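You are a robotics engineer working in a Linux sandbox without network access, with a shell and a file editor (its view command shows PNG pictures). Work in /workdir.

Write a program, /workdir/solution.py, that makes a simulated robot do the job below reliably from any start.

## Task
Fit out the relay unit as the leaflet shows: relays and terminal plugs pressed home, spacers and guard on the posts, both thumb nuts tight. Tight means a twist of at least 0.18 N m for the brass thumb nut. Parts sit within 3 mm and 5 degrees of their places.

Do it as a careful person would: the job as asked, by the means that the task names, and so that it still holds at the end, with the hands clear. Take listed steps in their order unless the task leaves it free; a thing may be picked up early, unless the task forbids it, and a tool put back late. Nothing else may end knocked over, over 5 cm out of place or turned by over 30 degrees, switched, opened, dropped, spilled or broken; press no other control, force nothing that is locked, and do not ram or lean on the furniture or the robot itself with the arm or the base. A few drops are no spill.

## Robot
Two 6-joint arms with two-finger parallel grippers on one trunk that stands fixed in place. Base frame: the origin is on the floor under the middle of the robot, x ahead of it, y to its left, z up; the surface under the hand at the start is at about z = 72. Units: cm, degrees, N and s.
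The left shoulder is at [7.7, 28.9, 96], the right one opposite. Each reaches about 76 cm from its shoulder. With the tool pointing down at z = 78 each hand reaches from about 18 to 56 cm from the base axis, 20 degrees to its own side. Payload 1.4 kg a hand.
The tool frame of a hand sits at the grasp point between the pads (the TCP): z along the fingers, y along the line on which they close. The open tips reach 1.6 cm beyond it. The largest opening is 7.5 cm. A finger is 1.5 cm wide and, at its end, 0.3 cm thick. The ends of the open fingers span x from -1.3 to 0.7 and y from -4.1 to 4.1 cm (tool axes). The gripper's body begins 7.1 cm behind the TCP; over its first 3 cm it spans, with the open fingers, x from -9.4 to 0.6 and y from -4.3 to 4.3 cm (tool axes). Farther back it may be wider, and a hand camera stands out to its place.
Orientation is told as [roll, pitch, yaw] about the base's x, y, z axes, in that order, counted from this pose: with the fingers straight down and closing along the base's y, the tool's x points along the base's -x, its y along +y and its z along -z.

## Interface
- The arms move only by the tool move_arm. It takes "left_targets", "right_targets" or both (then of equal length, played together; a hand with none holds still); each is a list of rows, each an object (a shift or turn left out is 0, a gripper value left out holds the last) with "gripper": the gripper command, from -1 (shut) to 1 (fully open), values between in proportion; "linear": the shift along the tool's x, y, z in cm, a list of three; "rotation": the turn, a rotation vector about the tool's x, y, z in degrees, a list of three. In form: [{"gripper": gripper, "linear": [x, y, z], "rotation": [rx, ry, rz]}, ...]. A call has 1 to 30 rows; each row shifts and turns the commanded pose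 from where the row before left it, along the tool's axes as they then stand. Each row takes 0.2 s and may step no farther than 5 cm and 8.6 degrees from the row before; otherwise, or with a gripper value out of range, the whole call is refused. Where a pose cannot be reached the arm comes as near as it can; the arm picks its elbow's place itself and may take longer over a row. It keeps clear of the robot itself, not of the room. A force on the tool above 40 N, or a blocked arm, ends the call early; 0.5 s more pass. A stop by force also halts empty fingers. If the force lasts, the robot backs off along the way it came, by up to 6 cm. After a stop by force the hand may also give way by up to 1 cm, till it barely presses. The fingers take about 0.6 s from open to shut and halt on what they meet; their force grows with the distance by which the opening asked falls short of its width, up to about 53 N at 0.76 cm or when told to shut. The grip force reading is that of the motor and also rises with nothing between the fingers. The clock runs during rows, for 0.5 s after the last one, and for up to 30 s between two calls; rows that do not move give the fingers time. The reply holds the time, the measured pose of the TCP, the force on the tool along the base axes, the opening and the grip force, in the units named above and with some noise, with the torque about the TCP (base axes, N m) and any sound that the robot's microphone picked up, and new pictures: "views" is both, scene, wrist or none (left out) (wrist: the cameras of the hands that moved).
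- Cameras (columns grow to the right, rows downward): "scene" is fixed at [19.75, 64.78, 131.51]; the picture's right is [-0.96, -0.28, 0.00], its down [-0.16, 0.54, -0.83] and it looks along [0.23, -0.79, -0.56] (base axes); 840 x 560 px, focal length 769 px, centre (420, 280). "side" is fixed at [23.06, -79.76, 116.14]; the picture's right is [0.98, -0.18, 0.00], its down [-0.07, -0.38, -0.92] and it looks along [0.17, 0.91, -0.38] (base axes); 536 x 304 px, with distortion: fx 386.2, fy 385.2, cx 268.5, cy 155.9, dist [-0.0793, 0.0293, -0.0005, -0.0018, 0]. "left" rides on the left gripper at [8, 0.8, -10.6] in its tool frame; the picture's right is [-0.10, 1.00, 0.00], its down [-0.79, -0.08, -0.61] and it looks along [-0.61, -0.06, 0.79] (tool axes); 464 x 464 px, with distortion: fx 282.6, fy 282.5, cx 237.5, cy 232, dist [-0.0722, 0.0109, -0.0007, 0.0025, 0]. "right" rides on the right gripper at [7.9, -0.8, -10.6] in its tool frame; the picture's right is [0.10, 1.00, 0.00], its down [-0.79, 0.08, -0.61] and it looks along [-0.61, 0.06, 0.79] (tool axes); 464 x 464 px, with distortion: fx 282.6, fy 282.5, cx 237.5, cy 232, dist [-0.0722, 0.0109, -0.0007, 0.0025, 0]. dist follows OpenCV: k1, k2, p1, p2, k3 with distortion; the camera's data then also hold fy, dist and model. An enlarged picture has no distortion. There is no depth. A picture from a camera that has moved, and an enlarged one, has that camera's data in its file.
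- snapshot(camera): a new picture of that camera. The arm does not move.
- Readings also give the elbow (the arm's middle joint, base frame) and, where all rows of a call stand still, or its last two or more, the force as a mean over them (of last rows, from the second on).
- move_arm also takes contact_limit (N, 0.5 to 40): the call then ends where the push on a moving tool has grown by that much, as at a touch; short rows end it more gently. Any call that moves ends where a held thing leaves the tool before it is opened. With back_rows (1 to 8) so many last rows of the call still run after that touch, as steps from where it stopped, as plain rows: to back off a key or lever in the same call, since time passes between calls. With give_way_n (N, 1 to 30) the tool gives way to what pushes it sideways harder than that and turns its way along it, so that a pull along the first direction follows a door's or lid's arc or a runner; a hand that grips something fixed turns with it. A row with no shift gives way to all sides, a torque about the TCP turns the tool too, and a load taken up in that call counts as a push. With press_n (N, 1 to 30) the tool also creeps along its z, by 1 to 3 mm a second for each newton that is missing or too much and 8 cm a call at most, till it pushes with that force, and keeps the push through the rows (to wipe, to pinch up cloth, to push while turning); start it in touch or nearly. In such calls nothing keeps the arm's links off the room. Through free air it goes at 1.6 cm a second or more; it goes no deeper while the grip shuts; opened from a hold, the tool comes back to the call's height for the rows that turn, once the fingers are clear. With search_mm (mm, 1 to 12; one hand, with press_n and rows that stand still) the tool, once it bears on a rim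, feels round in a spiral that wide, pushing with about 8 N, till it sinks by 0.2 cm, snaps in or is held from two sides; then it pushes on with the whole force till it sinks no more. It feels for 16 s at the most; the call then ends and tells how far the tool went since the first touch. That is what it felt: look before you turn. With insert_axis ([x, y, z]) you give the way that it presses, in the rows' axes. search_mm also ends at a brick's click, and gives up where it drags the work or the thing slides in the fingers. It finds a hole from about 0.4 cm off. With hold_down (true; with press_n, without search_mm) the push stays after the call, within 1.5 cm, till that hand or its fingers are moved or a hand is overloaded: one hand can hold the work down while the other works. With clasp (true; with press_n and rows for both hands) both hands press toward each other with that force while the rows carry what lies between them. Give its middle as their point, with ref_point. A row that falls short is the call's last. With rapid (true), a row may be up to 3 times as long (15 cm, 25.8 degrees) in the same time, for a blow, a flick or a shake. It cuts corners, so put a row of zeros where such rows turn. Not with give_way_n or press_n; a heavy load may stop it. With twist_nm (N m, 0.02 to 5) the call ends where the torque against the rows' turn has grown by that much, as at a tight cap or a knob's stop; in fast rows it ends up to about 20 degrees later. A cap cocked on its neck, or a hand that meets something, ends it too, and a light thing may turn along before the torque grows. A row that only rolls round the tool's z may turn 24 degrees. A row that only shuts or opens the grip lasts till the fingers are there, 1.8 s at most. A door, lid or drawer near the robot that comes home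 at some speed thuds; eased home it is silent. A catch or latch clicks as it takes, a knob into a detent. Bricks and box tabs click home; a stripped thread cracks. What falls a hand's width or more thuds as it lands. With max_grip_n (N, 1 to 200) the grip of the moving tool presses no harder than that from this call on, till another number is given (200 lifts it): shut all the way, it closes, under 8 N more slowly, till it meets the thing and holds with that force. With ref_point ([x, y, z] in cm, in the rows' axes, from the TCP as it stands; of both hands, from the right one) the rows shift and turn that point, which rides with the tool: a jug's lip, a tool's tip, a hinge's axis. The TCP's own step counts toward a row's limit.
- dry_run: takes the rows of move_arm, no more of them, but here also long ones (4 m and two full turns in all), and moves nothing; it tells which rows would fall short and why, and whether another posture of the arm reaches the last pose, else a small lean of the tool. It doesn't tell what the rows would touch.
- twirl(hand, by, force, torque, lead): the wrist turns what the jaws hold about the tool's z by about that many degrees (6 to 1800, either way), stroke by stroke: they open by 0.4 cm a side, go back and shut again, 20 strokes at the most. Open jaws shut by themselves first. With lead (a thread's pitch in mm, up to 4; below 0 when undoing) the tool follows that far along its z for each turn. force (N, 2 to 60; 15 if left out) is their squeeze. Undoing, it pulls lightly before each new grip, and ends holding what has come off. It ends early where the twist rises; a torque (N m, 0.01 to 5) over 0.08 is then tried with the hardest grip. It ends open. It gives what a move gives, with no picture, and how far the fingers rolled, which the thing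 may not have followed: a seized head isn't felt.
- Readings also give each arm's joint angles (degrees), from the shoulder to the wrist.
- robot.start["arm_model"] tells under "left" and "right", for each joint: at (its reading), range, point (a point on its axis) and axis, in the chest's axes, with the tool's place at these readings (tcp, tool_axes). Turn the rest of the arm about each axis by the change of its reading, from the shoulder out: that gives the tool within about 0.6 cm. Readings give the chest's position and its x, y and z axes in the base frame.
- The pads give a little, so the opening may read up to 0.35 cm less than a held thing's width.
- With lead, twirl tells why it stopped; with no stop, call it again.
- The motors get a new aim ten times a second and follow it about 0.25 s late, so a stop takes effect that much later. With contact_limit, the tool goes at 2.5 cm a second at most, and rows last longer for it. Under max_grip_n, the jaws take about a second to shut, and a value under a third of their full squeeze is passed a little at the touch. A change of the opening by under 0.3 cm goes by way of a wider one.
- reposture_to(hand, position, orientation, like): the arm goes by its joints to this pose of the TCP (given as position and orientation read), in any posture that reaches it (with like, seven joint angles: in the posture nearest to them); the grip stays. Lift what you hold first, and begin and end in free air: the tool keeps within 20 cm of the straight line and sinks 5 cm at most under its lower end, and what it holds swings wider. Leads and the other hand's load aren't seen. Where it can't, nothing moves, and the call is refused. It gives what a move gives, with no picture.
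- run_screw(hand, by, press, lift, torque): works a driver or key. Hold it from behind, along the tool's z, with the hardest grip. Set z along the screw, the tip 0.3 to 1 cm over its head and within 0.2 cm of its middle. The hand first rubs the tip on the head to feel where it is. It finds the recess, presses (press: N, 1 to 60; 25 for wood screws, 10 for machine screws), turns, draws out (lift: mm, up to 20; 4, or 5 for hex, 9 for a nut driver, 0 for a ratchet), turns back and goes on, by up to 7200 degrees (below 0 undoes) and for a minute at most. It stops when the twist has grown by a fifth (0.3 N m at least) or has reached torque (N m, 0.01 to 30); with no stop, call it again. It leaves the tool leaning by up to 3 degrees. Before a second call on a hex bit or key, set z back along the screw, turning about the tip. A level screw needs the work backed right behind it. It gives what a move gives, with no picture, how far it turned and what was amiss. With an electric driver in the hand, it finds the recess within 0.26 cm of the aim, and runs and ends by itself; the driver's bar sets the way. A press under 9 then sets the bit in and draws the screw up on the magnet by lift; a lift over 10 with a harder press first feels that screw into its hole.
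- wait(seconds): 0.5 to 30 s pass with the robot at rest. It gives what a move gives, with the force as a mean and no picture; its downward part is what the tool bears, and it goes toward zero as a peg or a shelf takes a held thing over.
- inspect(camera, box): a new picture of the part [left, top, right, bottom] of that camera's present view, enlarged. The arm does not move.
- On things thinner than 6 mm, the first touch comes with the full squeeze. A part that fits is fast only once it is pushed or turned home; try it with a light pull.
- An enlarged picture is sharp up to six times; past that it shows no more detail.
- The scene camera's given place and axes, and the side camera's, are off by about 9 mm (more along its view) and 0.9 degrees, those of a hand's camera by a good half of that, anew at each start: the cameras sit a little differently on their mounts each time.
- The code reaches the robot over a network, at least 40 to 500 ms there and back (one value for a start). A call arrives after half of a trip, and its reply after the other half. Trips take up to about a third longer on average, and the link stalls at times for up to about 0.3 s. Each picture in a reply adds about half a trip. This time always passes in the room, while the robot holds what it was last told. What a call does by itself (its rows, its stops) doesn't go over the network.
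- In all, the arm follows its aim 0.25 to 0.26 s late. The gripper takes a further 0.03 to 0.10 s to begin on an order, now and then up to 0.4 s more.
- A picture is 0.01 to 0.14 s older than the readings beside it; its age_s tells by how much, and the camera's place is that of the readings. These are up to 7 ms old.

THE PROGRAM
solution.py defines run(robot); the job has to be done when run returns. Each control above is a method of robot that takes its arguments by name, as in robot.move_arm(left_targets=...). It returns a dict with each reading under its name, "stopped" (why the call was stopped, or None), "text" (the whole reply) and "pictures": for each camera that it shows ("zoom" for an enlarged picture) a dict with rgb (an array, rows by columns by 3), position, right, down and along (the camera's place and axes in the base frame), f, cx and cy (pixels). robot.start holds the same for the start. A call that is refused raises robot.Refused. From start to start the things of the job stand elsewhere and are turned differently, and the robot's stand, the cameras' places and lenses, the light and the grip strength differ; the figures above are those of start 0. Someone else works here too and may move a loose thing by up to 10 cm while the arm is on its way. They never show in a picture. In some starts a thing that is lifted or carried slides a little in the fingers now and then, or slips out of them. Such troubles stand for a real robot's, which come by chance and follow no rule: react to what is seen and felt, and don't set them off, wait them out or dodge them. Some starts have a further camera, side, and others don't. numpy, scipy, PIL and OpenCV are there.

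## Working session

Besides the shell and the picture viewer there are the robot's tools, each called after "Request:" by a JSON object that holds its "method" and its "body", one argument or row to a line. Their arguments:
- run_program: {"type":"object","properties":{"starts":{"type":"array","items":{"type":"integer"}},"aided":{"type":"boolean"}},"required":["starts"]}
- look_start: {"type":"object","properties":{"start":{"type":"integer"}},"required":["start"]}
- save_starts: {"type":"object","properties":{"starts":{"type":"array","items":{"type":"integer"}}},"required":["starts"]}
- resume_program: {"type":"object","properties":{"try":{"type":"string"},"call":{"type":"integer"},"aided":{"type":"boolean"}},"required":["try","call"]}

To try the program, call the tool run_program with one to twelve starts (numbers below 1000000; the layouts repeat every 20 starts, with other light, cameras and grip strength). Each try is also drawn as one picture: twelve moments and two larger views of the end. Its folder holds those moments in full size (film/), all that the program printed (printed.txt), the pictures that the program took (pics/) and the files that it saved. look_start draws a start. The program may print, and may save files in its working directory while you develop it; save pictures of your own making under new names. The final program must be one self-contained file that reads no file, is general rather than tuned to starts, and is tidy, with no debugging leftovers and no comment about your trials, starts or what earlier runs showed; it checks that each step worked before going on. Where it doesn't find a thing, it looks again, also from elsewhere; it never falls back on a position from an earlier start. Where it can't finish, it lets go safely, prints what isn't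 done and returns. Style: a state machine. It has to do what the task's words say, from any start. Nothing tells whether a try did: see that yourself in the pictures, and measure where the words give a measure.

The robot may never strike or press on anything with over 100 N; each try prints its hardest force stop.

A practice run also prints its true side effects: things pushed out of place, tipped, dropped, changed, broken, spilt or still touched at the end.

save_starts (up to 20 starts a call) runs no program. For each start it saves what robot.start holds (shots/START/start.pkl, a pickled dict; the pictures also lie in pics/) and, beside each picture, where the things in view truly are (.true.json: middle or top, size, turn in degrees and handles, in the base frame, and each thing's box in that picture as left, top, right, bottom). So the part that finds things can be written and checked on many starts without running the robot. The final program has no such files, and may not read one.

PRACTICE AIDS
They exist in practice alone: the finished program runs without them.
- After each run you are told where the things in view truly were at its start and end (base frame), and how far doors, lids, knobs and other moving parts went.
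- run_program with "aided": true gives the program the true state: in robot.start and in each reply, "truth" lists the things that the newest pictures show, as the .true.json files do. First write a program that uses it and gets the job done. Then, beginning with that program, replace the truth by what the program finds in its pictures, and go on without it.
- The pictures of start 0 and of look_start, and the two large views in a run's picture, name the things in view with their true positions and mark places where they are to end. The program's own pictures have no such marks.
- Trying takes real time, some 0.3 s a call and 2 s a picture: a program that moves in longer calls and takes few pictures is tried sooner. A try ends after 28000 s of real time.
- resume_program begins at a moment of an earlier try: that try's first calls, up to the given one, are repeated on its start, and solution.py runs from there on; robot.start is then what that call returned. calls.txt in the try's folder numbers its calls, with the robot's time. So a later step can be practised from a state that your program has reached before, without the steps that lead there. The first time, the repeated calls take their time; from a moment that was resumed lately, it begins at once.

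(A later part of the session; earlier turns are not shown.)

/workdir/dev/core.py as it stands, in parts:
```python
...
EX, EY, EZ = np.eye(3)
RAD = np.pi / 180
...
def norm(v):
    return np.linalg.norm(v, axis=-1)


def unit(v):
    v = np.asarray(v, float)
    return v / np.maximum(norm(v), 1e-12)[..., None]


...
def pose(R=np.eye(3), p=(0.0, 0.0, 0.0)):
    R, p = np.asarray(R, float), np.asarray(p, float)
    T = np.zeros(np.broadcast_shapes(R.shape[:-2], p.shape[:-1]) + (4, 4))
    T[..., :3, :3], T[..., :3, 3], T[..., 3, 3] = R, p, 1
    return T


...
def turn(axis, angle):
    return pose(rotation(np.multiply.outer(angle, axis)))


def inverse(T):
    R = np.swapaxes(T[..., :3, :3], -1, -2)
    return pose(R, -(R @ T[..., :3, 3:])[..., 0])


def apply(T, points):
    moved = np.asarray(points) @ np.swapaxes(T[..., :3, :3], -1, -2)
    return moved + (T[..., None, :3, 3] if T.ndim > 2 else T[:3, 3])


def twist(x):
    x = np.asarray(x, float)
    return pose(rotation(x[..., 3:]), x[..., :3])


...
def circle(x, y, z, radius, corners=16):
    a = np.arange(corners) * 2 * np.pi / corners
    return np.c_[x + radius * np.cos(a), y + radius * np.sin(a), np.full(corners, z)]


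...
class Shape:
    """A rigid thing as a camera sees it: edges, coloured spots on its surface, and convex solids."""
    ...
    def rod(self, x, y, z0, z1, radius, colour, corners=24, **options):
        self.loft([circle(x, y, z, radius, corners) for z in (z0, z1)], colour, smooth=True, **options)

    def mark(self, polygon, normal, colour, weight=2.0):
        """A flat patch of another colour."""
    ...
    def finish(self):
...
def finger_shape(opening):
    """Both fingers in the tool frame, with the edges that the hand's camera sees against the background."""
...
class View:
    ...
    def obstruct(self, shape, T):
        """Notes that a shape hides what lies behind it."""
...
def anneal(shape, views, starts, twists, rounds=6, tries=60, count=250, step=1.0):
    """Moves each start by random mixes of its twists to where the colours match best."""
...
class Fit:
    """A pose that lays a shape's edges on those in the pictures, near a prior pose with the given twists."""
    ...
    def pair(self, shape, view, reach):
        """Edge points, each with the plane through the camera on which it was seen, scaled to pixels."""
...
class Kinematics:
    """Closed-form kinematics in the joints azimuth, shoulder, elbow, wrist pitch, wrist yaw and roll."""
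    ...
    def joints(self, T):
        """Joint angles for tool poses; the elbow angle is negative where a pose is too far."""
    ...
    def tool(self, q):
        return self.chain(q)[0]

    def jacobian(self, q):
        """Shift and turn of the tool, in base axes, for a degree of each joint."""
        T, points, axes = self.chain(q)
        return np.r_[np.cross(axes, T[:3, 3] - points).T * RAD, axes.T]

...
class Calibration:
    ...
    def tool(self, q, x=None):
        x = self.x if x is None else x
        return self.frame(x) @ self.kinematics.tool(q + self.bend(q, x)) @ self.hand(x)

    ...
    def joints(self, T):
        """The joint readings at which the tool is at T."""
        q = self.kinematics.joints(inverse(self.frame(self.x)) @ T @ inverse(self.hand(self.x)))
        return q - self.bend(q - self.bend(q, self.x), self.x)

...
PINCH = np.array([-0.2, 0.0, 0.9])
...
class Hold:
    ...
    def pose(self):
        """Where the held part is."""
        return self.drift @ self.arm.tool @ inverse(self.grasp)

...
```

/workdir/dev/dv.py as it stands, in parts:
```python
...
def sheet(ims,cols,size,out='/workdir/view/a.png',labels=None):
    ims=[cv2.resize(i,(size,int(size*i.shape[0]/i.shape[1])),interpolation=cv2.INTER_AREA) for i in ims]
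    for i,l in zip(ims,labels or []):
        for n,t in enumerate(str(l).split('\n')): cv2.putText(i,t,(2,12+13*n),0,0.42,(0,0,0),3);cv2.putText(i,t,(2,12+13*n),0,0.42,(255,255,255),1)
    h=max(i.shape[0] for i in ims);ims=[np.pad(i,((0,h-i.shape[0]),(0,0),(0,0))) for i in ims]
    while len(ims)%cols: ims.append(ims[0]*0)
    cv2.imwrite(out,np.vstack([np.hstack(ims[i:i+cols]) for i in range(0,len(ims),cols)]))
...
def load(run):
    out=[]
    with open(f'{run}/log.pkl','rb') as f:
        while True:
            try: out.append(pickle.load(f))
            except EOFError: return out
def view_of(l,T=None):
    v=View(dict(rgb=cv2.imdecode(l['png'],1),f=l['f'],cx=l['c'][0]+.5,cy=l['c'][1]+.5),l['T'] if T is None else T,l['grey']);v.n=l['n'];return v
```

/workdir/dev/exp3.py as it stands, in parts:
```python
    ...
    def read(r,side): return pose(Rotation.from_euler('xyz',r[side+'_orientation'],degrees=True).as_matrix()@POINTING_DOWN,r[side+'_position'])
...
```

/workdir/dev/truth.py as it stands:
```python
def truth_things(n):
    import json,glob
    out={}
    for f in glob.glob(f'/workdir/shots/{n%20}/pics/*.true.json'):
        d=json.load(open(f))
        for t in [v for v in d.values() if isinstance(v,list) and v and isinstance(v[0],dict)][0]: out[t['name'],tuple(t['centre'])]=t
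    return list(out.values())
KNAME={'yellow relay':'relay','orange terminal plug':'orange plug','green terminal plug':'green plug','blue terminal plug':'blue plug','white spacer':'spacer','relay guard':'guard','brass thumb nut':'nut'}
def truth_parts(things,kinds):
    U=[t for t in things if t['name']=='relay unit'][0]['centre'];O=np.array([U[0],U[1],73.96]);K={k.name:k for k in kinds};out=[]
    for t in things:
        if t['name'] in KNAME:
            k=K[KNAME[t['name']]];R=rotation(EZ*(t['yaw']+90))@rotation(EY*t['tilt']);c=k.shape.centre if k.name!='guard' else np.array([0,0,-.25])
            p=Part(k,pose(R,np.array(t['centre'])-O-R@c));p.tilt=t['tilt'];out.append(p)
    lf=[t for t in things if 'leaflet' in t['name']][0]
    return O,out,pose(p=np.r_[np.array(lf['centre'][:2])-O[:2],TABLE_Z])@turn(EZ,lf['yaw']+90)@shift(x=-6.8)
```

Request:
{"method": "resume_program", "body": {
  "try": "014_start5",
  "call": 164
}}

```text
start 5: the program ran to its end; ended at 596 s after 199 calls; force stops 0; side effects: none; picture: runs/016_start5/film.png
truly, at the start (base frame, cm): white spacer middle [37.7, 9.6, 75.3], turned -137.0 degrees; white spacer middle [51.7, 25.8, 74.4], turned -150.0 degrees; relay guard middle [38.1, -8.8, 74.6], turned -86.0 degrees; yellow relay middle [46.0, 26.9, 74.1], turned -44.0 degrees; yellow relay middle [51.5, 21.3, 75.0], turned 72.0 degrees; yellow relay middle [57.4, 15.1, 74.1], turned -10.0 degrees; orange terminal plug middle [33.8, 9.4, 73.9], turned -179.0 degrees; green terminal plug middle [56.6, -11.7, 73.6], turned 17.0 degrees; blue terminal plug middle [37.8, 16.7, 73.9], turned 51.0 degrees; brass thumb nut middle [45.6, 19.2, 73.5], turned -157.0 degrees; brass thumb nut middle [49.0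, -11.1, 73.5], turned -85.0 degrees; relay unit middle [48.7, 4.7, 76.7], turned -90.0 degrees; relay unit leaflet middle [66.9, 2.2, 86.5], turned -90.0 degrees
truly, at the end (base frame, cm): white spacer middle [50.1, -2.1, 76.5], turned -89.0 degrees; white spacer middle [51.3, 11.5, 76.5], turned 109.0 degrees; relay guard middle [50.7, 4.6, 78.8], turned -95.0 degrees; yellow relay middle [46.0, 26.9, 74.1], turned -44.0 degrees; yellow relay middle [51.5, 21.3, 75.0], turned 72.0 degrees; yellow relay middle [57.4, 15.1, 74.1], turned -10.0 degrees; orange terminal plug middle [33.8, 9.4, 73.9], turned -179.0 degrees; green terminal plug middle [56.6, -11.7, 73.6], turned 17.0 degrees; blue terminal plug middle [37.8, 16.7, 73.9], turned 51.0 degrees; brass thumb nut middle [45.6, 19.2, 73.5], turned -157.0 degrees; brass thumb nut middle [50.1, -2.1, 80.0], turned -126.0 degrees; relay unit middle [48.9, 4.8, 76.7], turned -95.0 degrees; relay unit leaflet middle [66.9, 2.2, 86.5], turned -90.0 degrees
```

```bash
cd /workdir; grep -vE "^   lower|in hand|scene pic|  back|gripped" runs/016_start5/out.txt | cut -c1-220
```

```text
==== nut right True width 2.6 tool at seat [5.24 -19.54 29.69]
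pick fit [0.00 0.14 -0.14 0.18 -0.06 -0.33] sup 0.91 match 0.87 pic 71
at grasp [-0.00 -0.06 -0.06 -0.04 0.15 0.09]
closed 2.34 2.6 30.0
unit [0.03 0.02 0.12] [0.02 0.01 0.03] sup 0.96 seen 656
unit [-0.01 0.03 0.10] [0.02 0.04 -0.03] sup 0.94 seen 670
unit [0.01 0.08 0.15] [-0.15 -0.06 0.24] sup 0.93 seen 702
seen [0.01 -0.02 0.67 -0.31 -0.04 0.13] F [1.50 0.80 1.40] M [-0.05 0.06 -0.05] w 2.34 
  turned 80 at -80 [-0.19 0.11 0.61 0.15 0.24 -0.00] F [-7.90 -5.30 -1.60] M [0.17 -0.19 0.04] w 2.34 
SEE pic 80 unit [0.10 -0.17 -0.10 -0.02 0.24 -0.27] sup 0.89 nut [0.02 -0.01 0.60 0.13 0.20 18.13] sup 0.74
  turned 229 at -80 [-0.09 0.12 0.62 0.71 0.13 -0.00] F [-3.20 -3.50 -0.20] M [-0.03 0.12 0.04] w 2.37 
SEE pic 82 unit [0.10 -0.17 -0.07 -0.05 0.48 -0.37] sup 0.88 nut [0.00 -0.00 0.56 0.18 0.04 2.60] sup 0.73
  turned 378 at -79 [-0.35 -0.06 0.42 0.11 0.67 -0.00] F [-5.90 -5.30 -0.40] M [0.06 0.04 0.07] w 2.39 
SEE pic 84 unit [0.13 -0.16 -0.05 -0.04 0.57 -0.36] sup 0.88 nut [-0.01 -0.01 0.52 0.17 -0.11 18.93] sup 0.73
  turned 528 at -79 [-0.38 -0.17 0.37 -0.44 0.61 0.00] F [-10.80 -7.70 0.00] M [0.08 -0.10 0.12] w 2.39 
SEE pic 86 unit [0.09 -0.18 -0.07 -0.07 0.68 -0.44] sup 0.89 nut [-0.01 -0.01 0.49 0.18 -0.07 4.47] sup 0.73
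  turned 677 at -79 [-0.37 -0.05 0.31 -0.09 0.77 0.00] F [2.30 2.10 0.60] M [0.06 0.06 0.10] w 2.37 
SEE pic 88 unit [0.21 -0.14 0.07 0.06 0.54 -0.44] sup 0.89 nut [-0.02 -0.02 0.47 0.24 -0.17 -11.29] sup 0.74
  turned 827 at -79 [-0.36 -0.18 0.18 -0.30 0.75 0.00] F [-4.40 -2.70 -0.60] M [0.05 -0.03 0.08] w 2.39 
SEE pic 90 unit [0.15 -0.17 -0.01 0.06 0.58 -0.35] sup 0.91 nut [-0.01 -0.01 0.44 0.17 -0.10 3.92] sup 0.73
  turned 976 at -80 [-0.42 -0.14 0.41 -0.16 0.56 0.00] F [-9.60 -6.90 -0.50] M [0.18 -0.04 0.13] w 2.37 
SEE pic 92 unit [0.15 -0.17 -0.01 0.04 0.62 -0.30] sup 0.88 nut [-0.02 -0.00 0.38 0.20 -0.16 18.14] sup 0.75
  turned 1126 at -80 [-0.36 -0.15 0.14 -0.68 0.84 0.00] F [-9.10 -6.10 -0.30] M [0.12 -0.10 0.09] w 2.39 
SEE pic 94 unit [0.13 -0.19 -0.06 -0.06 0.64 -0.34] sup 0.88 nut [-0.01 -0.00 0.34 0.23 -0.17 3.67] sup 0.73
  turned 1275 at -79 [-0.47 -0.07 0.33 -0.41 0.71 0.00] F [10.30 7.20 1.40] M [0.01 0.21 0.15] w 2.37 
SEE pic 96 unit [0.14 -0.16 -0.01 -0.01 0.69 -0.28] sup 0.88 nut [-0.01 -0.01 0.31 0.14 -0.18 18.68] sup 0.73
  turned 1425 at -80 [-0.03 0.04 0.32 -0.12 0.23 0.00] F [-9.90 -7.40 -0.60] M [0.06 -0.12 -0.03] w 2.37 
SEE pic 98 unit [0.19 -0.15 0.04 0.01 0.64 -0.18] sup 0.90 nut [-0.02 -0.01 0.28 0.21 -0.18 3.39] sup 0.74
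  turned 1575 at -80 [-0.42 -0.19 0.10 -0.56 0.67 0.00] F [-7.60 -7.00 0.00] M [0.19 -0.01 0.10] w 2.37 
SEE pic 100 unit [0.13 -0.20 -0.04 -0.08 0.69 -0.13] sup 0.88 nut [-0.01 -0.01 0.23 0.19 -0.14 -11.59] sup 0.74
  turned 1724 at -79 [-0.45 -0.06 0.07 -0.40 0.82 0.00] F [7.10 5.60 1.20] M [0.17 0.02 0.08] w 2.37 
SEE pic 102 unit [0.18 -0.17 -0.01 -0.01 0.64 -0.20] sup 0.87 nut [-0.02 -0.01 0.20 0.17 -0.15 4.23] sup 0.75
  turned 1873 at -79 [-0.47 -0.21 0.24 -0.41 1.02 0.00] F [-10.20 -8.00 -0.50] M [0.14 -0.01 0.11] w 2.37 
SEE pic 104 unit [0.12 -0.17 -0.06 -0.04 0.71 -0.21] sup 0.90 nut [-0.01 -0.01 0.17 0.19 -0.17 18.74] sup 0.75
  turned 2023 at -79 [-0.46 -0.06 0.01 -0.11 0.82 0.00] F [8.20 6.10 1.60] M [0.04 0.01 0.08] w 2.39 
SEE pic 106 unit [0.15 -0.18 -0.07 -0.07 0.68 -0.27] sup 0.86 nut [-0.02 -0.01 0.12 0.20 -0.20 4.09] sup 0.77
  turned 2172 at -80 [-0.51 -0.23 -0.17 -0.22 0.80 0.00] F [-12.10 -8.90 0.70] M [0.19 -0.05 0.08] w 2.37 
SEE pic 108 unit [0.11 -0.18 -0.07 -0.07 0.71 -0.22] sup 0.90 nut [-0.01 -0.01 0.09 0.19 -0.18 18.30] sup 0.80
  turned 2322 at -80 [-0.46 -0.19 -0.06 -0.03 0.89 0.00] F [-9.10 -7.00 0.50] M [0.13 -0.08 0.07] w 2.37 
SEE pic 110 unit [0.06 -0.14 -0.07 -0.10 0.66 -0.12] sup 0.89 nut [-0.02 -0.00 0.05 0.23 -0.23 3.40] sup 0.79
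  turned 2460 at -68 [-1.45 -0.87 0.07 -1.87 1.96 0.03] F [4.50 5.50 1.30] M [-0.09 -0.03 -0.09] w 1.14  stopped in row 21 (right hand): the held thing left the tool; the commanded pose is now the measured one
SEE pic 112 unit [0.11 -0.15 -0.03 -0.05 0.67 -0.10] sup 0.89 nut [-0.02 -0.01 0.03 0.18 -0.22 22.94] sup 0.80
checkpoint 305 nut down
grip 10
  aim 68 is 68.8 F [4.20 2.10 -0.50] M [-0.01 0.03 0.11] w 2.44 
  aim 66 is 67.1 F [-0.60 -1.70 -1.60] M [0.03 0.14 0.09] w 2.47 
  aim 64 is 65.1 F [-0.80 -1.40 -1.10] M [-0.01 0.02 0.13] w 2.47 
  aim 62 is 62.9 F [6.80 3.10 -0.20] M [0.02 0.11 0.12] w 2.5 
  aim 60 is 61.0 F [5.50 3.00 -0.20] M [0.01 0.06 0.11] w 2.52 
  aim 58 is 58.8 F [-11.00 -6.50 -1.40] M [0.10 -0.09 0.14] w 2.52 
  aim 56 is 57.1 F [1.90 1.60 0.70] M [0.06 0.08 0.13] w 2.52 
  aim 54 is 55.0 F [4.20 1.60 0.70] M [-0.02 0.09 0.14] w 2.55 
  aim 52 is 53.1 F [3.40 2.10 0.10] M [0.02 0.01 0.10] w 2.55 
  aim 50 is 50.7 F [11.80 7.00 0.70] M [0.03 0.15 0.15] w 2.55 
  aim 48 is 48.5 F [1.90 1.40 0.20] M [0.02 0.12 0.04] w 2.52 
  aim 46 is 46.5 F [-6.30 -3.90 -0.20] M [0.10 -0.09 0.08] w 2.52 
  aim 44 is 44.6 F [3.80 2.00 -3.00] M [0.05 -0.07 0.02] w 2.52 
  aim 42 is 42.4 F [11.20 6.20 -0.10] M [-0.04 0.14 0.14] w 2.52 
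SEE pic 114 unit [0.08 0.08 0.10 0.34 0.73 -0.13] sup 0.84 nut [0.01 -0.01 0.16 -0.08 -0.36 21.86] sup 0.81
grip 20
  aim 68 is 69.0 F [-13.90 -7.30 -3.40] M [0.03 -0.18 0.15] w 2.39 
  aim 66 is 67.3 F [13.00 6.80 -0.90] M [0.04 0.13 0.34] w 2.39 
  aim 64 is 65.5 F [6.40 2.60 0.00] M [0.04 0.15 0.24] w 2.42 
  aim 62 is 63.4 F [4.10 1.20 -1.70] M [-0.01 -0.05 0.20] w 2.42 
  aim 60 is 61.8 F [10.20 6.00 -0.20] M [0.02 0.08 0.36] w 2.42 
  aim 58 is 59.5 F [-8.10 -6.00 -1.80] M [-0.06 -0.08 0.27] w 2.44 
  aim 56 is 57.7 F [12.00 6.40 0.00] M [0.00 0.02 0.32] w 2.47 
  aim 54 is 55.9 F [0.50 0.30 0.00] M [-0.02 -0.16 0.20] w 2.47 
  aim 52 is 53.3 F [-4.90 -3.00 -2.80] M [0.04 0.13 0.22] w 2.47 
  aim 50 is 51.5 F [-8.30 -5.90 -1.20] M [0.02 -0.06 0.25] w 2.5 
  aim 48 is 49.8 F [2.40 1.00 -0.70] M [0.02 -0.06 0.20] w 2.5 
  aim 46 is 47.6 F [-1.40 -1.50 -1.70] M [0.02 -0.01 0.19] w 2.5 
  aim 44 is 45.1 F [3.90 0.60 -1.40] M [0.01 0.02 0.15] w 2.5 
  aim 42 is 43.4 F [0.50 -0.30 -1.30] M [-0.03 0.01 0.26] w 2.5 
SEE pic 116 unit [0.16 -0.20 0.02 0.01 0.67 -0.56] sup 0.89 nut [-0.03 -0.01 0.04 0.17 -0.20 14.90] sup 0.81
grip 53
  aim 68 is 69.3 F [-11.20 -6.00 -2.00] M [0.16 -0.17 0.06] w 2.31 
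  aim 66 is 67.5 F [11.70 6.20 0.00] M [-0.04 0.14 0.40] w 2.29 
  aim 64 is 66.3 F [0.50 0.40 0.20] M [0.08 -0.18 0.24] w 2.29 
  aim 62 is 64.3 F [-3.30 -1.60 -1.80] M [0.06 -0.16 0.32] w 2.29 
  aim 60 is 62.5 F [4.80 2.90 0.90] M [0.00 -0.19 0.33] w 2.29 
  aim 58 is 60.3 F [11.40 5.20 0.50] M [-0.06 0.12 0.54] w 2.29 
  aim 56 is 58.6 F [2.70 -0.20 0.90] M [0.09 -0.13 0.38] w 2.29 
  aim 54 is 56.9 F [3.50 1.30 0.40] M [0.03 -0.06 0.42] w 2.29 
  aim 52 is 55.0 F [8.00 3.00 -0.10] M [0.08 0.07 0.45] w 2.29 
  aim 50 is 53.2 F [3.50 0.90 0.30] M [0.06 0.03 0.43] w 2.29 
  aim 48 is 51.5 F [-8.30 -6.20 0.30] M [0.23 -0.24 0.59] w 2.31 
  aim 46 is 49.3 F [7.20 4.00 1.50] M [-0.04 -0.12 0.56] w 2.31 
  aim 44 is 47.5 F [9.10 4.10 1.50] M [0.06 0.03 0.56] w 2.31 
  aim 42 is 45.8 F [1.80 -1.80 2.10] M [0.14 -0.10 0.63] w 2.31 
SEE pic 118 unit [-0.03 -0.29 0.11 0.18 0.86 -0.58] sup 0.49 nut [-0.08 -0.04 0.05 0.12 -0.19 -2.89] sup 0.21
```

```bash
cd /workdir/dev && grep -E "  back" ../runs/016_start5/out.txt | head -8; cat > sv.py <<'E'
from dv import *
from scipy.optimize import least_squares
start=pickle.load(open('../shots/5/start.pkl','rb'));K=Kinematics(start,'right')
for run in('015_start5','016_start5'):
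    L=[l for l in load('../runs/'+run) if l['kind']=='move' and l['side']=='right']
    n=next((i for i,l in enumerate(L) if not l['ok']),len(L));L=L[:n]
    rel=np.eye(4);R=[]
    for l in L:
        for r in l['rows']: rel=rel@twist(np.r_[r.get('linear',(0,0,0)),r.get('rotation',(0,0,0))])
        R.append(rel)
    R=np.array(R);q=np.array([l['q'] for l in L]);lead=np.array([l['lead'] for l in L]);goal=np.array([l['goal'] for l in L])
    tau=np.array([K.jacobian(l['q']).T@np.r_[np.array(l['F'])/100/RAD,l['M']] for l in L]);G=K.load(q)
    A0=K.tool(goal[0]+lead[0])@inverse(R[0])
    def res(x,show=False):
        e=q-K.joints(twist(x)@A0@R);out=[]
        for j in range(6):
            X=np.c_[tau[:,j],G[:,j]*(j>0)];c=np.linalg.lstsq(X,e[:,j],rcond=None)[0];out.append(e[:,j]-X@c)
            if show: print(j,'coef',np.round(c,3).tolist(),'sd e %.3f resid %.3f'%(e[:,j].std(),out[-1].std()),'tau sd %.2f'%tau[:,j].std(),'G',G[:,j].min().round(2),G[:,j].max().round(2))
        return np.concatenate(out) if not show else e
    s=least_squares(res,np.zeros(6),loss='soft_l1',f_scale=.05);print(run,len(L),s.x);e=res(s.x,True)
for i in range(14,40): print(len(L[i]['rows']),L[i]['width'],q[i].round(),e[i],lead[i],tau[i])
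E
python3 sv.py
```

```text
  back [-0.00 -0.06 0.69 0.04 -0.03 -0.09]
  back [-0.01 -0.04 0.68 -0.04 -0.13 -0.13]
  back [-0.02 -0.05 0.63 0.04 -0.19 0.25]
  back [0.08 -0.00 0.51 -0.12 0.11 -0.02]
  back [-0.02 0.06 0.17 0.24 0.20 -0.10]
  back [0.07 -0.09 0.73 0.03 -0.41 0.19]
  back [0.02 0.01 0.44 -0.04 -0.19 -0.26]
  back [-0.01 -0.01 0.35 -0.01 0.04 -0.15]
015_start5 68 [1.22 0.60 -0.05 0.28 -0.70 -0.18]
0 coef [0.01, 0.0] sd e 0.134 resid 0.134 tau sd 0.38 G 0.0 0.0
1 coef [0.109, 0.059] sd e 0.569 resid 0.555 tau sd 1.03 G -13.51 -10.77
2 coef [-0.052, -0.056] sd e 1.138 resid 1.134 tau sd 1.59 G 4.57 5.46
3 coef [0.076, 1.219] sd e 0.783 resid 0.744 tau sd 1.53 G 0.04 0.47
4 coef [0.086, -0.77] sd e 0.298 resid 0.297 tau sd 0.10 G -0.06 0.1
5 coef [0.168, 11.9] sd e 0.303 resid 0.285 tau sd 0.26 G -0.0 0.01
016_start5 93 [-1.26 -0.00 -0.16 -0.17 0.71 -0.23]
0 coef [0.045, 0.0] sd e 0.135 resid 0.135 tau sd 0.34 G 0.0 0.0
1 coef [-0.036, -0.04] sd e 0.418 resid 0.419 tau sd 1.12 G -13.2 -10.78
2 coef [0.045, -0.045] sd e 0.737 resid 0.734 tau sd 1.75 G 4.58 5.46
3 coef [-0.015, 1.366] sd e 0.533 resid 0.504 tau sd 1.63 G 0.04 0.44
4 coef [0.41, 4.219] sd e 0.407 resid 0.276 tau sd 0.09 G -0.06 0.1
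5 coef [0.379, 0.85] sd e 0.330 resid 0.301 tau sd 0.33 G -0.0 0.01
1 3.54 [36.00 23.00 22.00 -3.00 -21.00 84.00] [-0.06 0.43 0.12 -0.00 -0.06 -0.36] [0.12 -0.30 -0.08 0.08 -0.15 0.12] [0.18 0.25 -0.66 -0.75 0.07 0.11]
9 3.54 [31.00 29.00 32.00 -13.00 16.00 -69.00] [-0.02 0.34 -1.05 0.65 -0.33 0.03] [-0.12 -0.30 -0.08 0.08 0.15 -0.12] [0.30 -1.19 2.45 2.31 0.04 0.43]
1 3.54 [31.00 28.00 32.00 -13.00 16.00 -69.00] [-0.12 0.16 -1.30 0.94 -0.21 0.02] [-0.05 -0.30 -0.02 0.08 -0.01 -0.12] [-0.07 -1.54 2.35 1.99 -0.03 0.36]
1 2.52 [31.00 28.00 32.00 -13.00 16.00 -69.00] [-0.15 0.21 -1.16 0.78 -0.11 -0.18] [-0.05 -0.30 -0.02 0.08 -0.01 -0.12] [0.63 -0.11 0.66 0.75 0.21 0.15]
21 2.37 [35.00 23.00 21.00 -2.00 -21.00 83.00] [-0.17 1.14 0.15 -0.33 -0.28 -0.55] [0.12 -0.30 -0.08 0.08 -0.15 0.12] [-0.58 -0.85 1.27 1.25 -0.13 -0.28]
1 3.46 [35.00 23.00 21.00 -2.00 -21.00 84.00] [-0.20 1.00 0.25 -0.32 -0.21 -0.39] [0.12 -0.30 -0.08 0.08 -0.15 0.12] [-0.29 -0.16 0.59 0.73 -0.11 -0.14]
9 3.46 [31.00 28.00 32.00 -13.00 16.00 -69.00] [0.00 0.58 -0.47 0.42 -0.25 0.07] [-0.12 -0.30 -0.08 0.08 0.15 -0.12] [-0.11 -1.79 3.33 3.06 -0.08 0.62]
1 3.46 [31.00 28.00 32.00 -12.00 16.00 -69.00] [-0.06 0.58 -0.61 0.49 -0.15 0.13] [-0.12 -0.30 -0.08 0.08 0.02 -0.12] [0.37 -0.31 1.06 1.16 0.12 0.22]
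1 2.52 [31.00 28.00 32.00 -12.00 16.00 -69.00] [-0.06 0.39 -0.60 0.43 -0.21 0.09] [-0.12 -0.30 -0.08 0.08 0.02 -0.12] [0.05 -0.41 0.58 0.50 -0.02 0.10]
21 2.39 [35.00 22.00 19.00 -1.00 -21.00 83.00] [-0.11 1.11 0.27 -0.41 0.56 -0.88] [0.12 -0.30 -0.08 0.08 -0.15 0.12] [-0.54 -1.28 1.95 1.93 -0.08 -0.41]
1 3.48 [35.00 21.00 19.00 -0.00 -21.00 84.00] [-0.06 0.68 -0.44 0.25 -0.10 -0.15] [0.12 -0.30 -0.08 0.08 -0.15 0.12] [-0.05 -0.82 1.09 1.01 0.04 -0.20]
9 3.48 [31.00 28.00 32.00 -12.00 16.00 -69.00] [-0.05 1.02 0.36 -0.08 -0.28 0.22] [-0.12 -0.30 -0.08 0.08 0.15 -0.12] [0.38 -2.12 3.80 3.46 0.10 0.67]
1 3.48 [31.00 28.00 31.00 -12.00 16.00 -69.00] [-0.18 0.82 -0.19 0.31 -0.07 -0.21] [-0.10 -0.30 -0.08 0.08 0.13 -0.12] [0.47 -0.74 0.94 0.73 0.10 0.14]
1 2.52 [31.00 27.00 30.00 -11.00 16.00 -69.00] [-0.12 0.43 -0.53 0.52 -0.20 -0.24] [-0.10 -0.30 -0.08 0.08 0.13 -0.12] [-0.03 0.36 -0.46 -0.36 -0.04 -0.06]
21 2.39 [35.00 20.00 16.00 1.00 -20.00 83.00] [-0.15 0.64 -0.28 0.16 0.81 -0.62] [0.12 -0.30 -0.08 0.08 -0.15 0.12] [-0.11 -1.70 2.90 3.12 -0.00 -0.65]
1 3.48 [35.00 19.00 14.00 2.00 -21.00 83.00] [-0.12 -0.73 -2.55 1.50 0.16 -0.55] [0.12 -0.30 -0.08 0.08 -0.15 0.12] [0.14 1.15 -1.95 -2.17 0.06 0.36]
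9 3.48 [31.00 27.00 31.00 -12.00 16.00 -69.00] [0.06 1.09 0.45 0.04 -0.33 0.01] [-0.12 -0.30 -0.08 0.08 0.15 -0.12] [0.30 -2.21 3.85 3.52 0.03 0.68]
1 3.48 [31.00 27.00 30.00 -11.00 16.00 -69.00] [0.10 0.66 -0.39 0.37 -0.44 0.12] [-0.12 -0.30 -0.08 0.08 0.15 -0.12] [0.07 -0.27 0.92 1.02 -0.05 0.18]
1 2.52 [31.00 27.00 30.00 -12.00 16.00 -69.00] [-0.02 0.83 0.49 -0.21 -0.18 0.07] [-0.12 -0.30 -0.08 0.08 0.15 -0.12] [-0.20 -0.09 0.25 0.26 -0.12 0.05]
21 2.37 [35.00 20.00 17.00 0.00 -20.00 83.00] [-0.07 1.12 0.79 -0.77 0.67 -0.68] [0.12 -0.30 -0.08 0.08 -0.15 0.12] [0.35 0.72 -0.86 -0.75 0.15 0.04]
1 3.46 [35.00 19.00 14.00 2.00 -21.00 83.00] [-0.09 -0.17 -2.09 1.08 0.34 -0.61] [0.12 -0.30 -0.08 0.08 -0.15 0.12] [-0.23 -0.35 0.63 0.72 -0.00 -0.18]
9 3.46 [31.00 27.00 30.00 -12.00 16.00 -69.00] [0.04 0.87 0.22 -0.08 -0.20 -0.12] [-0.12 -0.30 -0.08 0.08 0.15 -0.12] [0.69 -1.91 3.19 2.87 0.16 0.61]
1 3.46 [31.00 27.00 30.00 -11.00 16.00 -69.00] [0.06 0.42 -0.03 0.02 -0.08 -0.04] [-0.12 -0.30 -0.08 0.08 0.00 0.02] [-0.68 1.29 -2.82 -2.80 -0.20 -0.43]
1 2.52 [31.00 27.00 29.00 -11.00 16.00 -69.00] [-0.01 0.29 -0.58 0.43 -0.09 -0.02] [-0.12 -0.30 -0.08 0.08 0.00 0.02] [-0.30 -0.40 0.59 0.51 -0.12 0.10]
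21 2.39 [35.00 21.00 17.00 0.00 -20.00 83.00] [-0.03 1.28 1.82 -1.32 0.84 -0.58] [0.12 -0.30 -0.08 0.08 -0.15 0.12] [0.17 -0.97 1.29 1.21 0.09 -0.28]
1 3.48 [35.00 19.00 15.00 2.00 -21.00 84.00] [0.01 0.15 -1.02 0.60 0.41 -0.38] [0.12 -0.30 -0.08 0.08 -0.15 0.12] [-0.03 -0.32 0.47 0.47 0.05 -0.12]
```

```bash
cd /workdir/dev && python3 - <<'E'
from dv import *
L=load('../runs/010_start101')
print([(l['n'],l['side'][0],l['point'] is not None) for l in L if l['kind']=='pic'][:60]); print([l['n'] for l in L if l['kind']=='unit'])
W=[l for l in L if l['kind']=='pic' and l['point'] is None];v=view_of(W[0]);print(v.size,v.f,v.c)
sheet([view_of(l).rgb[:,:,::-1].copy() for l in W],6,260,labels=[l['n'] for l in W])
E
sed -n 1,30p ../runs/010_start101/solution.py >/dev/null; tail -22 ../runs/010_start101/solution.py
```

```text
[(0, 'r', False), (1, 'r', False), (2, 'r', False), (3, 'r', False), (4, 'r', False), (5, 'r', False), (6, 'r', False), (7, 'r', False), (8, 'r', True), (9, 'r', True), (10, 'r', True), (11, 'r', False), (12, 'r', True), (13, 'r', True), (14, 'r', True), (15, 'l', False), (16, 'l', False), (17, 'l', False), (18, 'l', False), (19, 'l', False), (20, 'l', False), (21, 'l', False), (22, 'l', False), (23, 'l', True), (24, 'l', True), (25, 'l', True), (26, 'l', True), (27, 'l', False), (28, 'l', True), (29, 'l', True)]
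[0, 1, 2, 3, 4, 5, 6, 7, 11, 15, 16, 17, 18, 19, 20, 21, 22, 27]
[464 464] 255.4 [238.40 230.70]
Bench.sight_unit=sight
_mount=Arm.find_mount
def mount_(self,views):
    m=self.calibration.mount;ok=_mount(self,views);say('mount',ok,untwist(inverse(m)@self.calibration.mount),'x',self.calibration.x[:18]);keep(kind='mount',side=self.side,nominal=m,mount=self.calibration.mount);return ok
Arm.find_mount=mount_


def run(robot):
    keep(kind='start',start={k:v for k,v in robot.start.items() if k!='pictures'})
    b=Bench(robot)
    for arm in b.arms[::-1]: b.park(arm)
    truth={}
    for arm in b.arms:
        views=b.calibrate(arm)
        if not views: say('CALIBRATION FAILED');continue
        U=[t for t in robot.start['truth'] if t['name']=='relay unit'][0]['centre']
        things=[t for t in robot.start['truth'] if 'unit' not in t['name'] and (t['centre'][1]-U[1])*arm.sign>-2]
        for y,lean in((-11,-5),(3,10)):
            tool,_=b.viewpoint(arm,np.array([y,14.*arm.sign,0]),30,None,lean);b.travel(arm,tool);b.sight_unit(arm,arm.look())
            for t in things:
                c=np.array(t['centre'])-[U[0],U[1],73.96]
                if (c[0]<-4)==(y<0): arm.look(c,max(t['size'])/2+1.5)
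```

View /workdir/view/a.png

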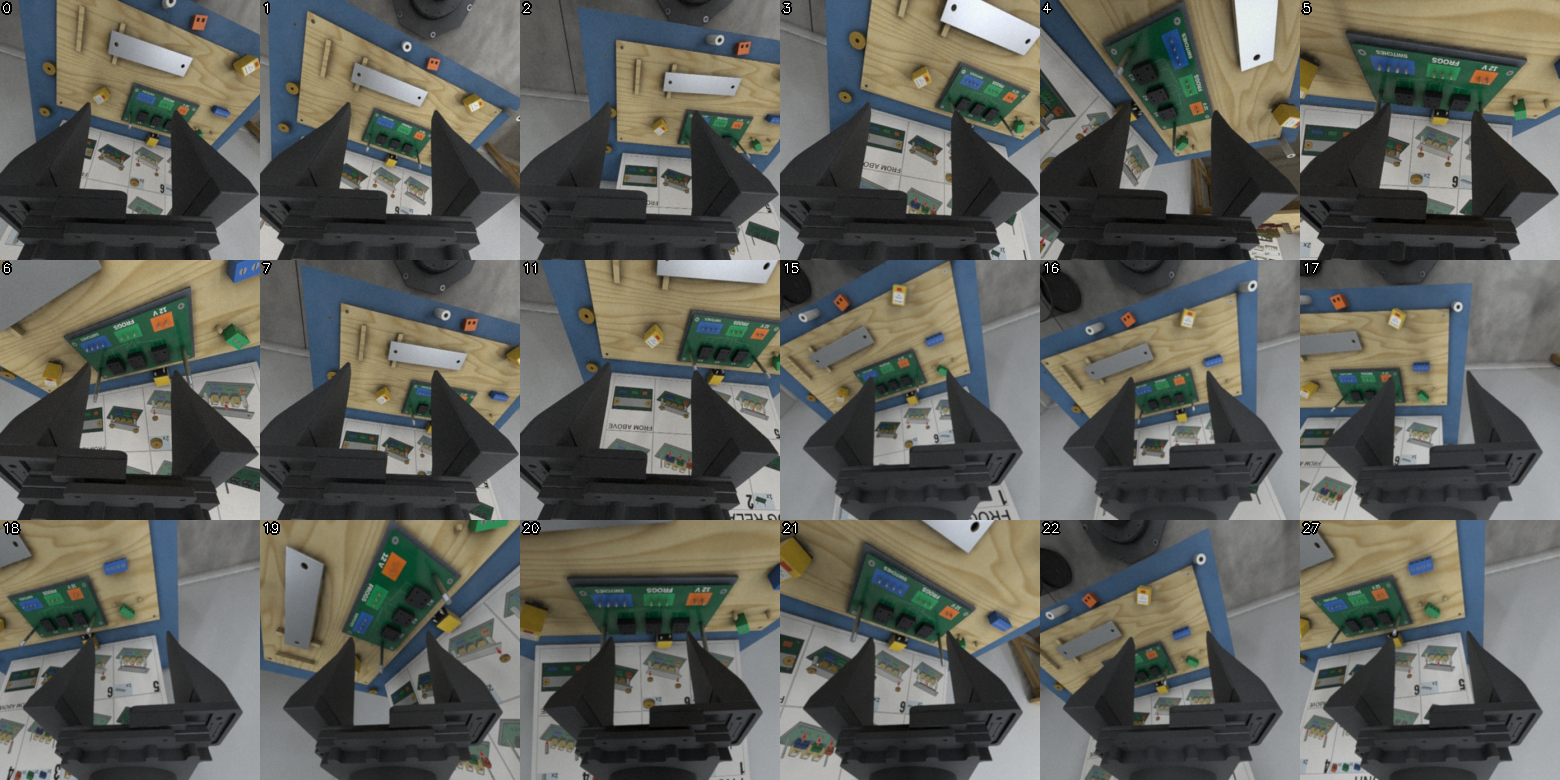

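```bash
cd /workdir/dev && python3 - <<'E'
from dv import *
exec(open('truth.py').read())
ims=[];lab=[]
for run in sorted(glob.glob('../runs/010_*')):
    n=int(run.split('start')[1]);T=truth_things(n);U=[t for t in T if t['name']=='relay unit'][0]['centre'];O=np.array([U[0],U[1],73.96])
    for l in load(run):
        if l['kind']=='pic' and l['point'] is not None:
            t=min(T,key=lambda t:norm(np.array(t['centre'])-O-l['point']))
            if t['tilt']>3 and 'guard' not in t['name']: ims.append(view_of(l).rgb[:,:,::-1].copy());lab.append(f"{n}/{l['n']} t{t['tilt']}")
print(len(ims));sheet(ims[:40],8,195,labels=lab)
E
```

```text
20
```

View /workdir/view/a.png

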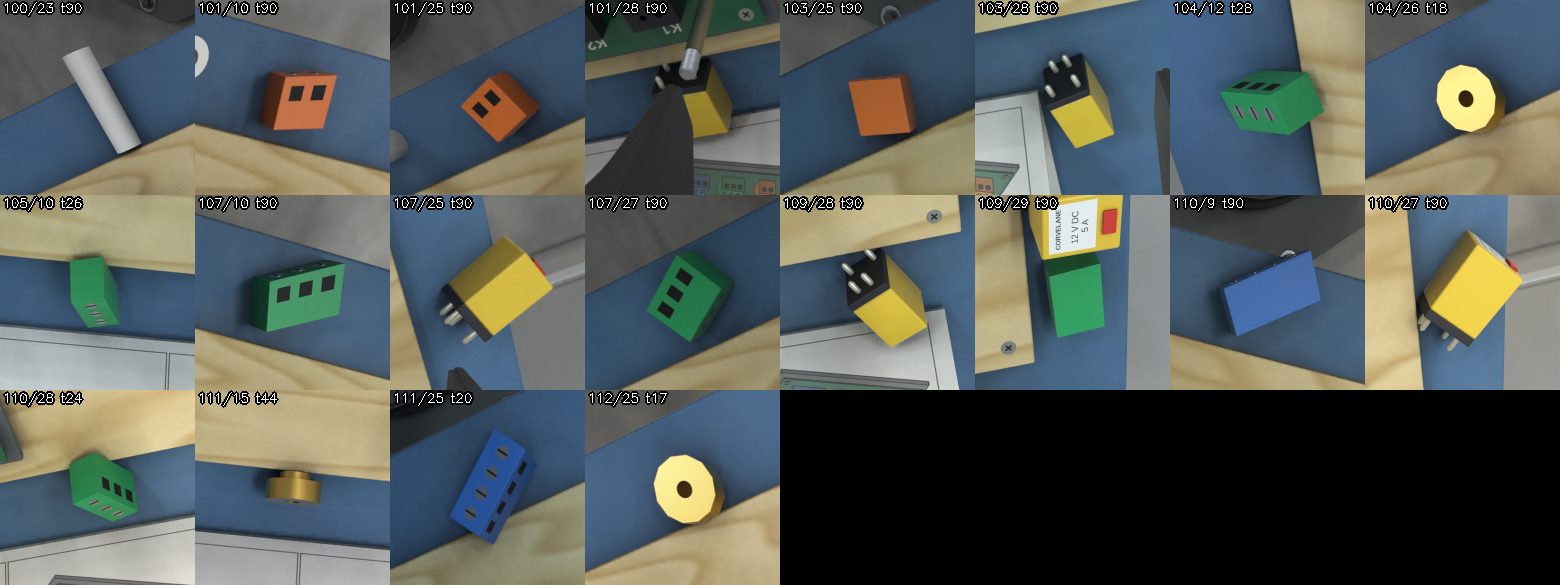

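```bash
cd /workdir/dev && python3 - <<'E'
from dv import *
ims=[];lab=[]
for r,n in(('010_start111',15),('010_start101',10),('010_start107',10),('013_start2',58),('010_start112',25),('010_start104',26)):
    l=[l for l in load('../runs/'+r) if l.get('n')==n and 'png' in l][0];im=cv2.imdecode(l['png'],1)[:,:,::-1].copy();h,w=im.shape[:2]
    if n==58: im=im[int(h*.45):int(h*.85),int(w*.14):int(w*.14)+int(h*.4)]
    else:
        im=im[h//5:h*4//5,w//5:w*4//5];print(r,n,h,l['f'],norm(l['T'][:3,3]-l['point']),np.degrees(np.arcsin(unit(l['T'][:3,3]-l['point'])[2])))
    ims.append(im)
sheet(ims,3,440)
E
```

```text
010_start111 15 464 1710.4 33.55518837569693 51.481186481586604
010_start101 10 464 1579.9 33.54210244955807 62.44594883702546
010_start107 10 464 1550.7 34.68327903997444 59.56087755222205
010_start112 25 464 1597.6 32.02599265353174 67.5592962045338
010_start104 26 464 1594.0 32.506299804822746 66.12814624795354
```

View /workdir/view/a.png

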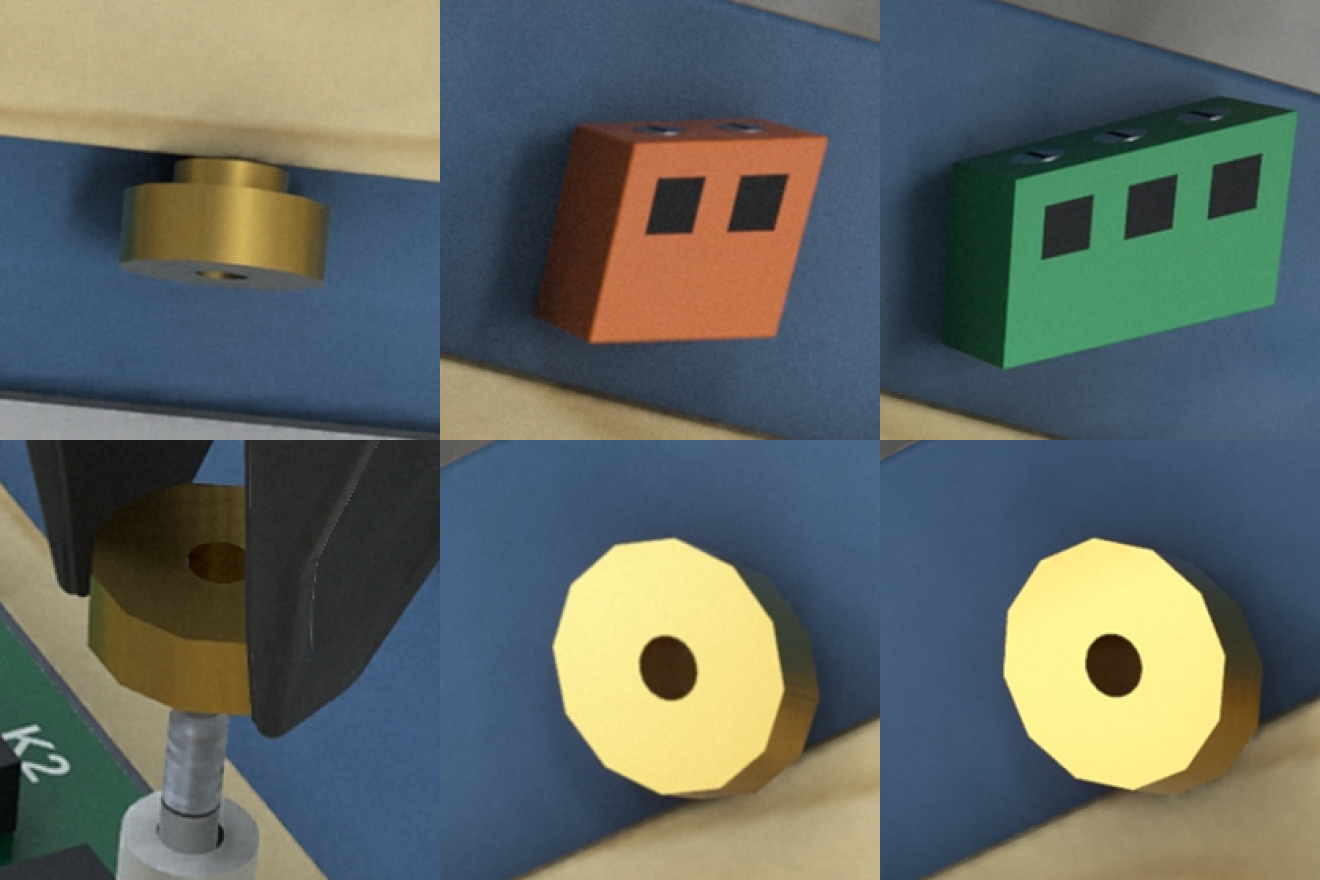

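```bash
cd /workdir/dev && cat > sc.py <<'E'
from dv import *
def nut(h,r=1.3,hole=.335):
    s=Shape(0.17);s.rod(0,0,h,1.3,r,'tarnish',12,top='brass');s.rod(0,0,0,h,0.7,'tarnish',unseen=(1,))
    for z,n in((0,-EZ),(1.3,EZ)): s.mark(circle(0,0,z,hole),n,None)
    return s.finish()
V=[]
for r,ns in(('013_start2',(53,55,57,60)),('013_start13',None),('016_start5',(72,74,76,78))):
    L=load('../runs/'+r);P=[l for l in L if l['kind']=='pic' and l['point'] is not None and 2.2<l['width']<2.6]
    for l in P[:4]:
        v=view_of(l);v.obstruct(finger_shape(l['width']),l['tool']);V.append((v,l))
print(len(V))
def best(s,v,l):
    T=pose(p=apply(l['tool'],PINCH)-EZ*.75);T=anneal(s,[v],[T],[np.diag([.3,.3,.2,3,3,10])],8,80)[0][0]
    return max((Fit(s,[v],T@turn(EZ,a),T@turn(EZ,a),np.diag([.3,.3,.3,3,3,10]),(14,8,4,3,2.5,2)) for a in(0,8,15,22)),key=lambda f:f.support)
def rms(s,v,f):
    P,N,O,S,Sh=f.pair(s,v,2.5);m=(apply(f.T,P)*N).sum(1)-O;w=S*Sh;return np.sqrt((w*np.minimum(m*m,4)).sum()/w.sum())
for h,hole in((.25,.335),(.3,.335),(.35,.335),(.4,.335),(.45,.335),(.4,.32),(.4,.35)):
    s=nut(h,hole=hole);F=[best(s,v,l) for v,l in V]
    print(h,hole,'sup %.3f rms %.3f'%(np.mean([f.support for f in F]),np.mean([rms(s,v,f) for f,(v,l) in zip(F,V)])),'y in tool',np.array([apply(inverse(l['tool'])@f.T,(0,0,.8)) for f,(v,l) in zip(F,V)]).mean(0))
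E
python3 sc.py
```

```text
12
0.25 0.335 sup 0.558 rms 0.698 y in tool [-0.31 -0.07 1.17]
0.3 0.335 sup 0.522 rms 0.689 y in tool [-0.31 -0.08 1.13]
0.35 0.335 sup 0.608 rms 0.906 y in tool [-0.35 -0.11 1.17]
0.4 0.335 sup 0.708 rms 0.519 y in tool [-0.34 -0.10 1.08]
0.45 0.335 sup 0.629 rms 0.907 y in tool [-0.17 -0.09 0.94]
0.4 0.32 sup 0.696 rms 0.633 y in tool [-0.34 -0.06 1.09]
0.4 0.35 sup 0.678 rms 0.636 y in tool [-0.32 -0.05 1.12]
```

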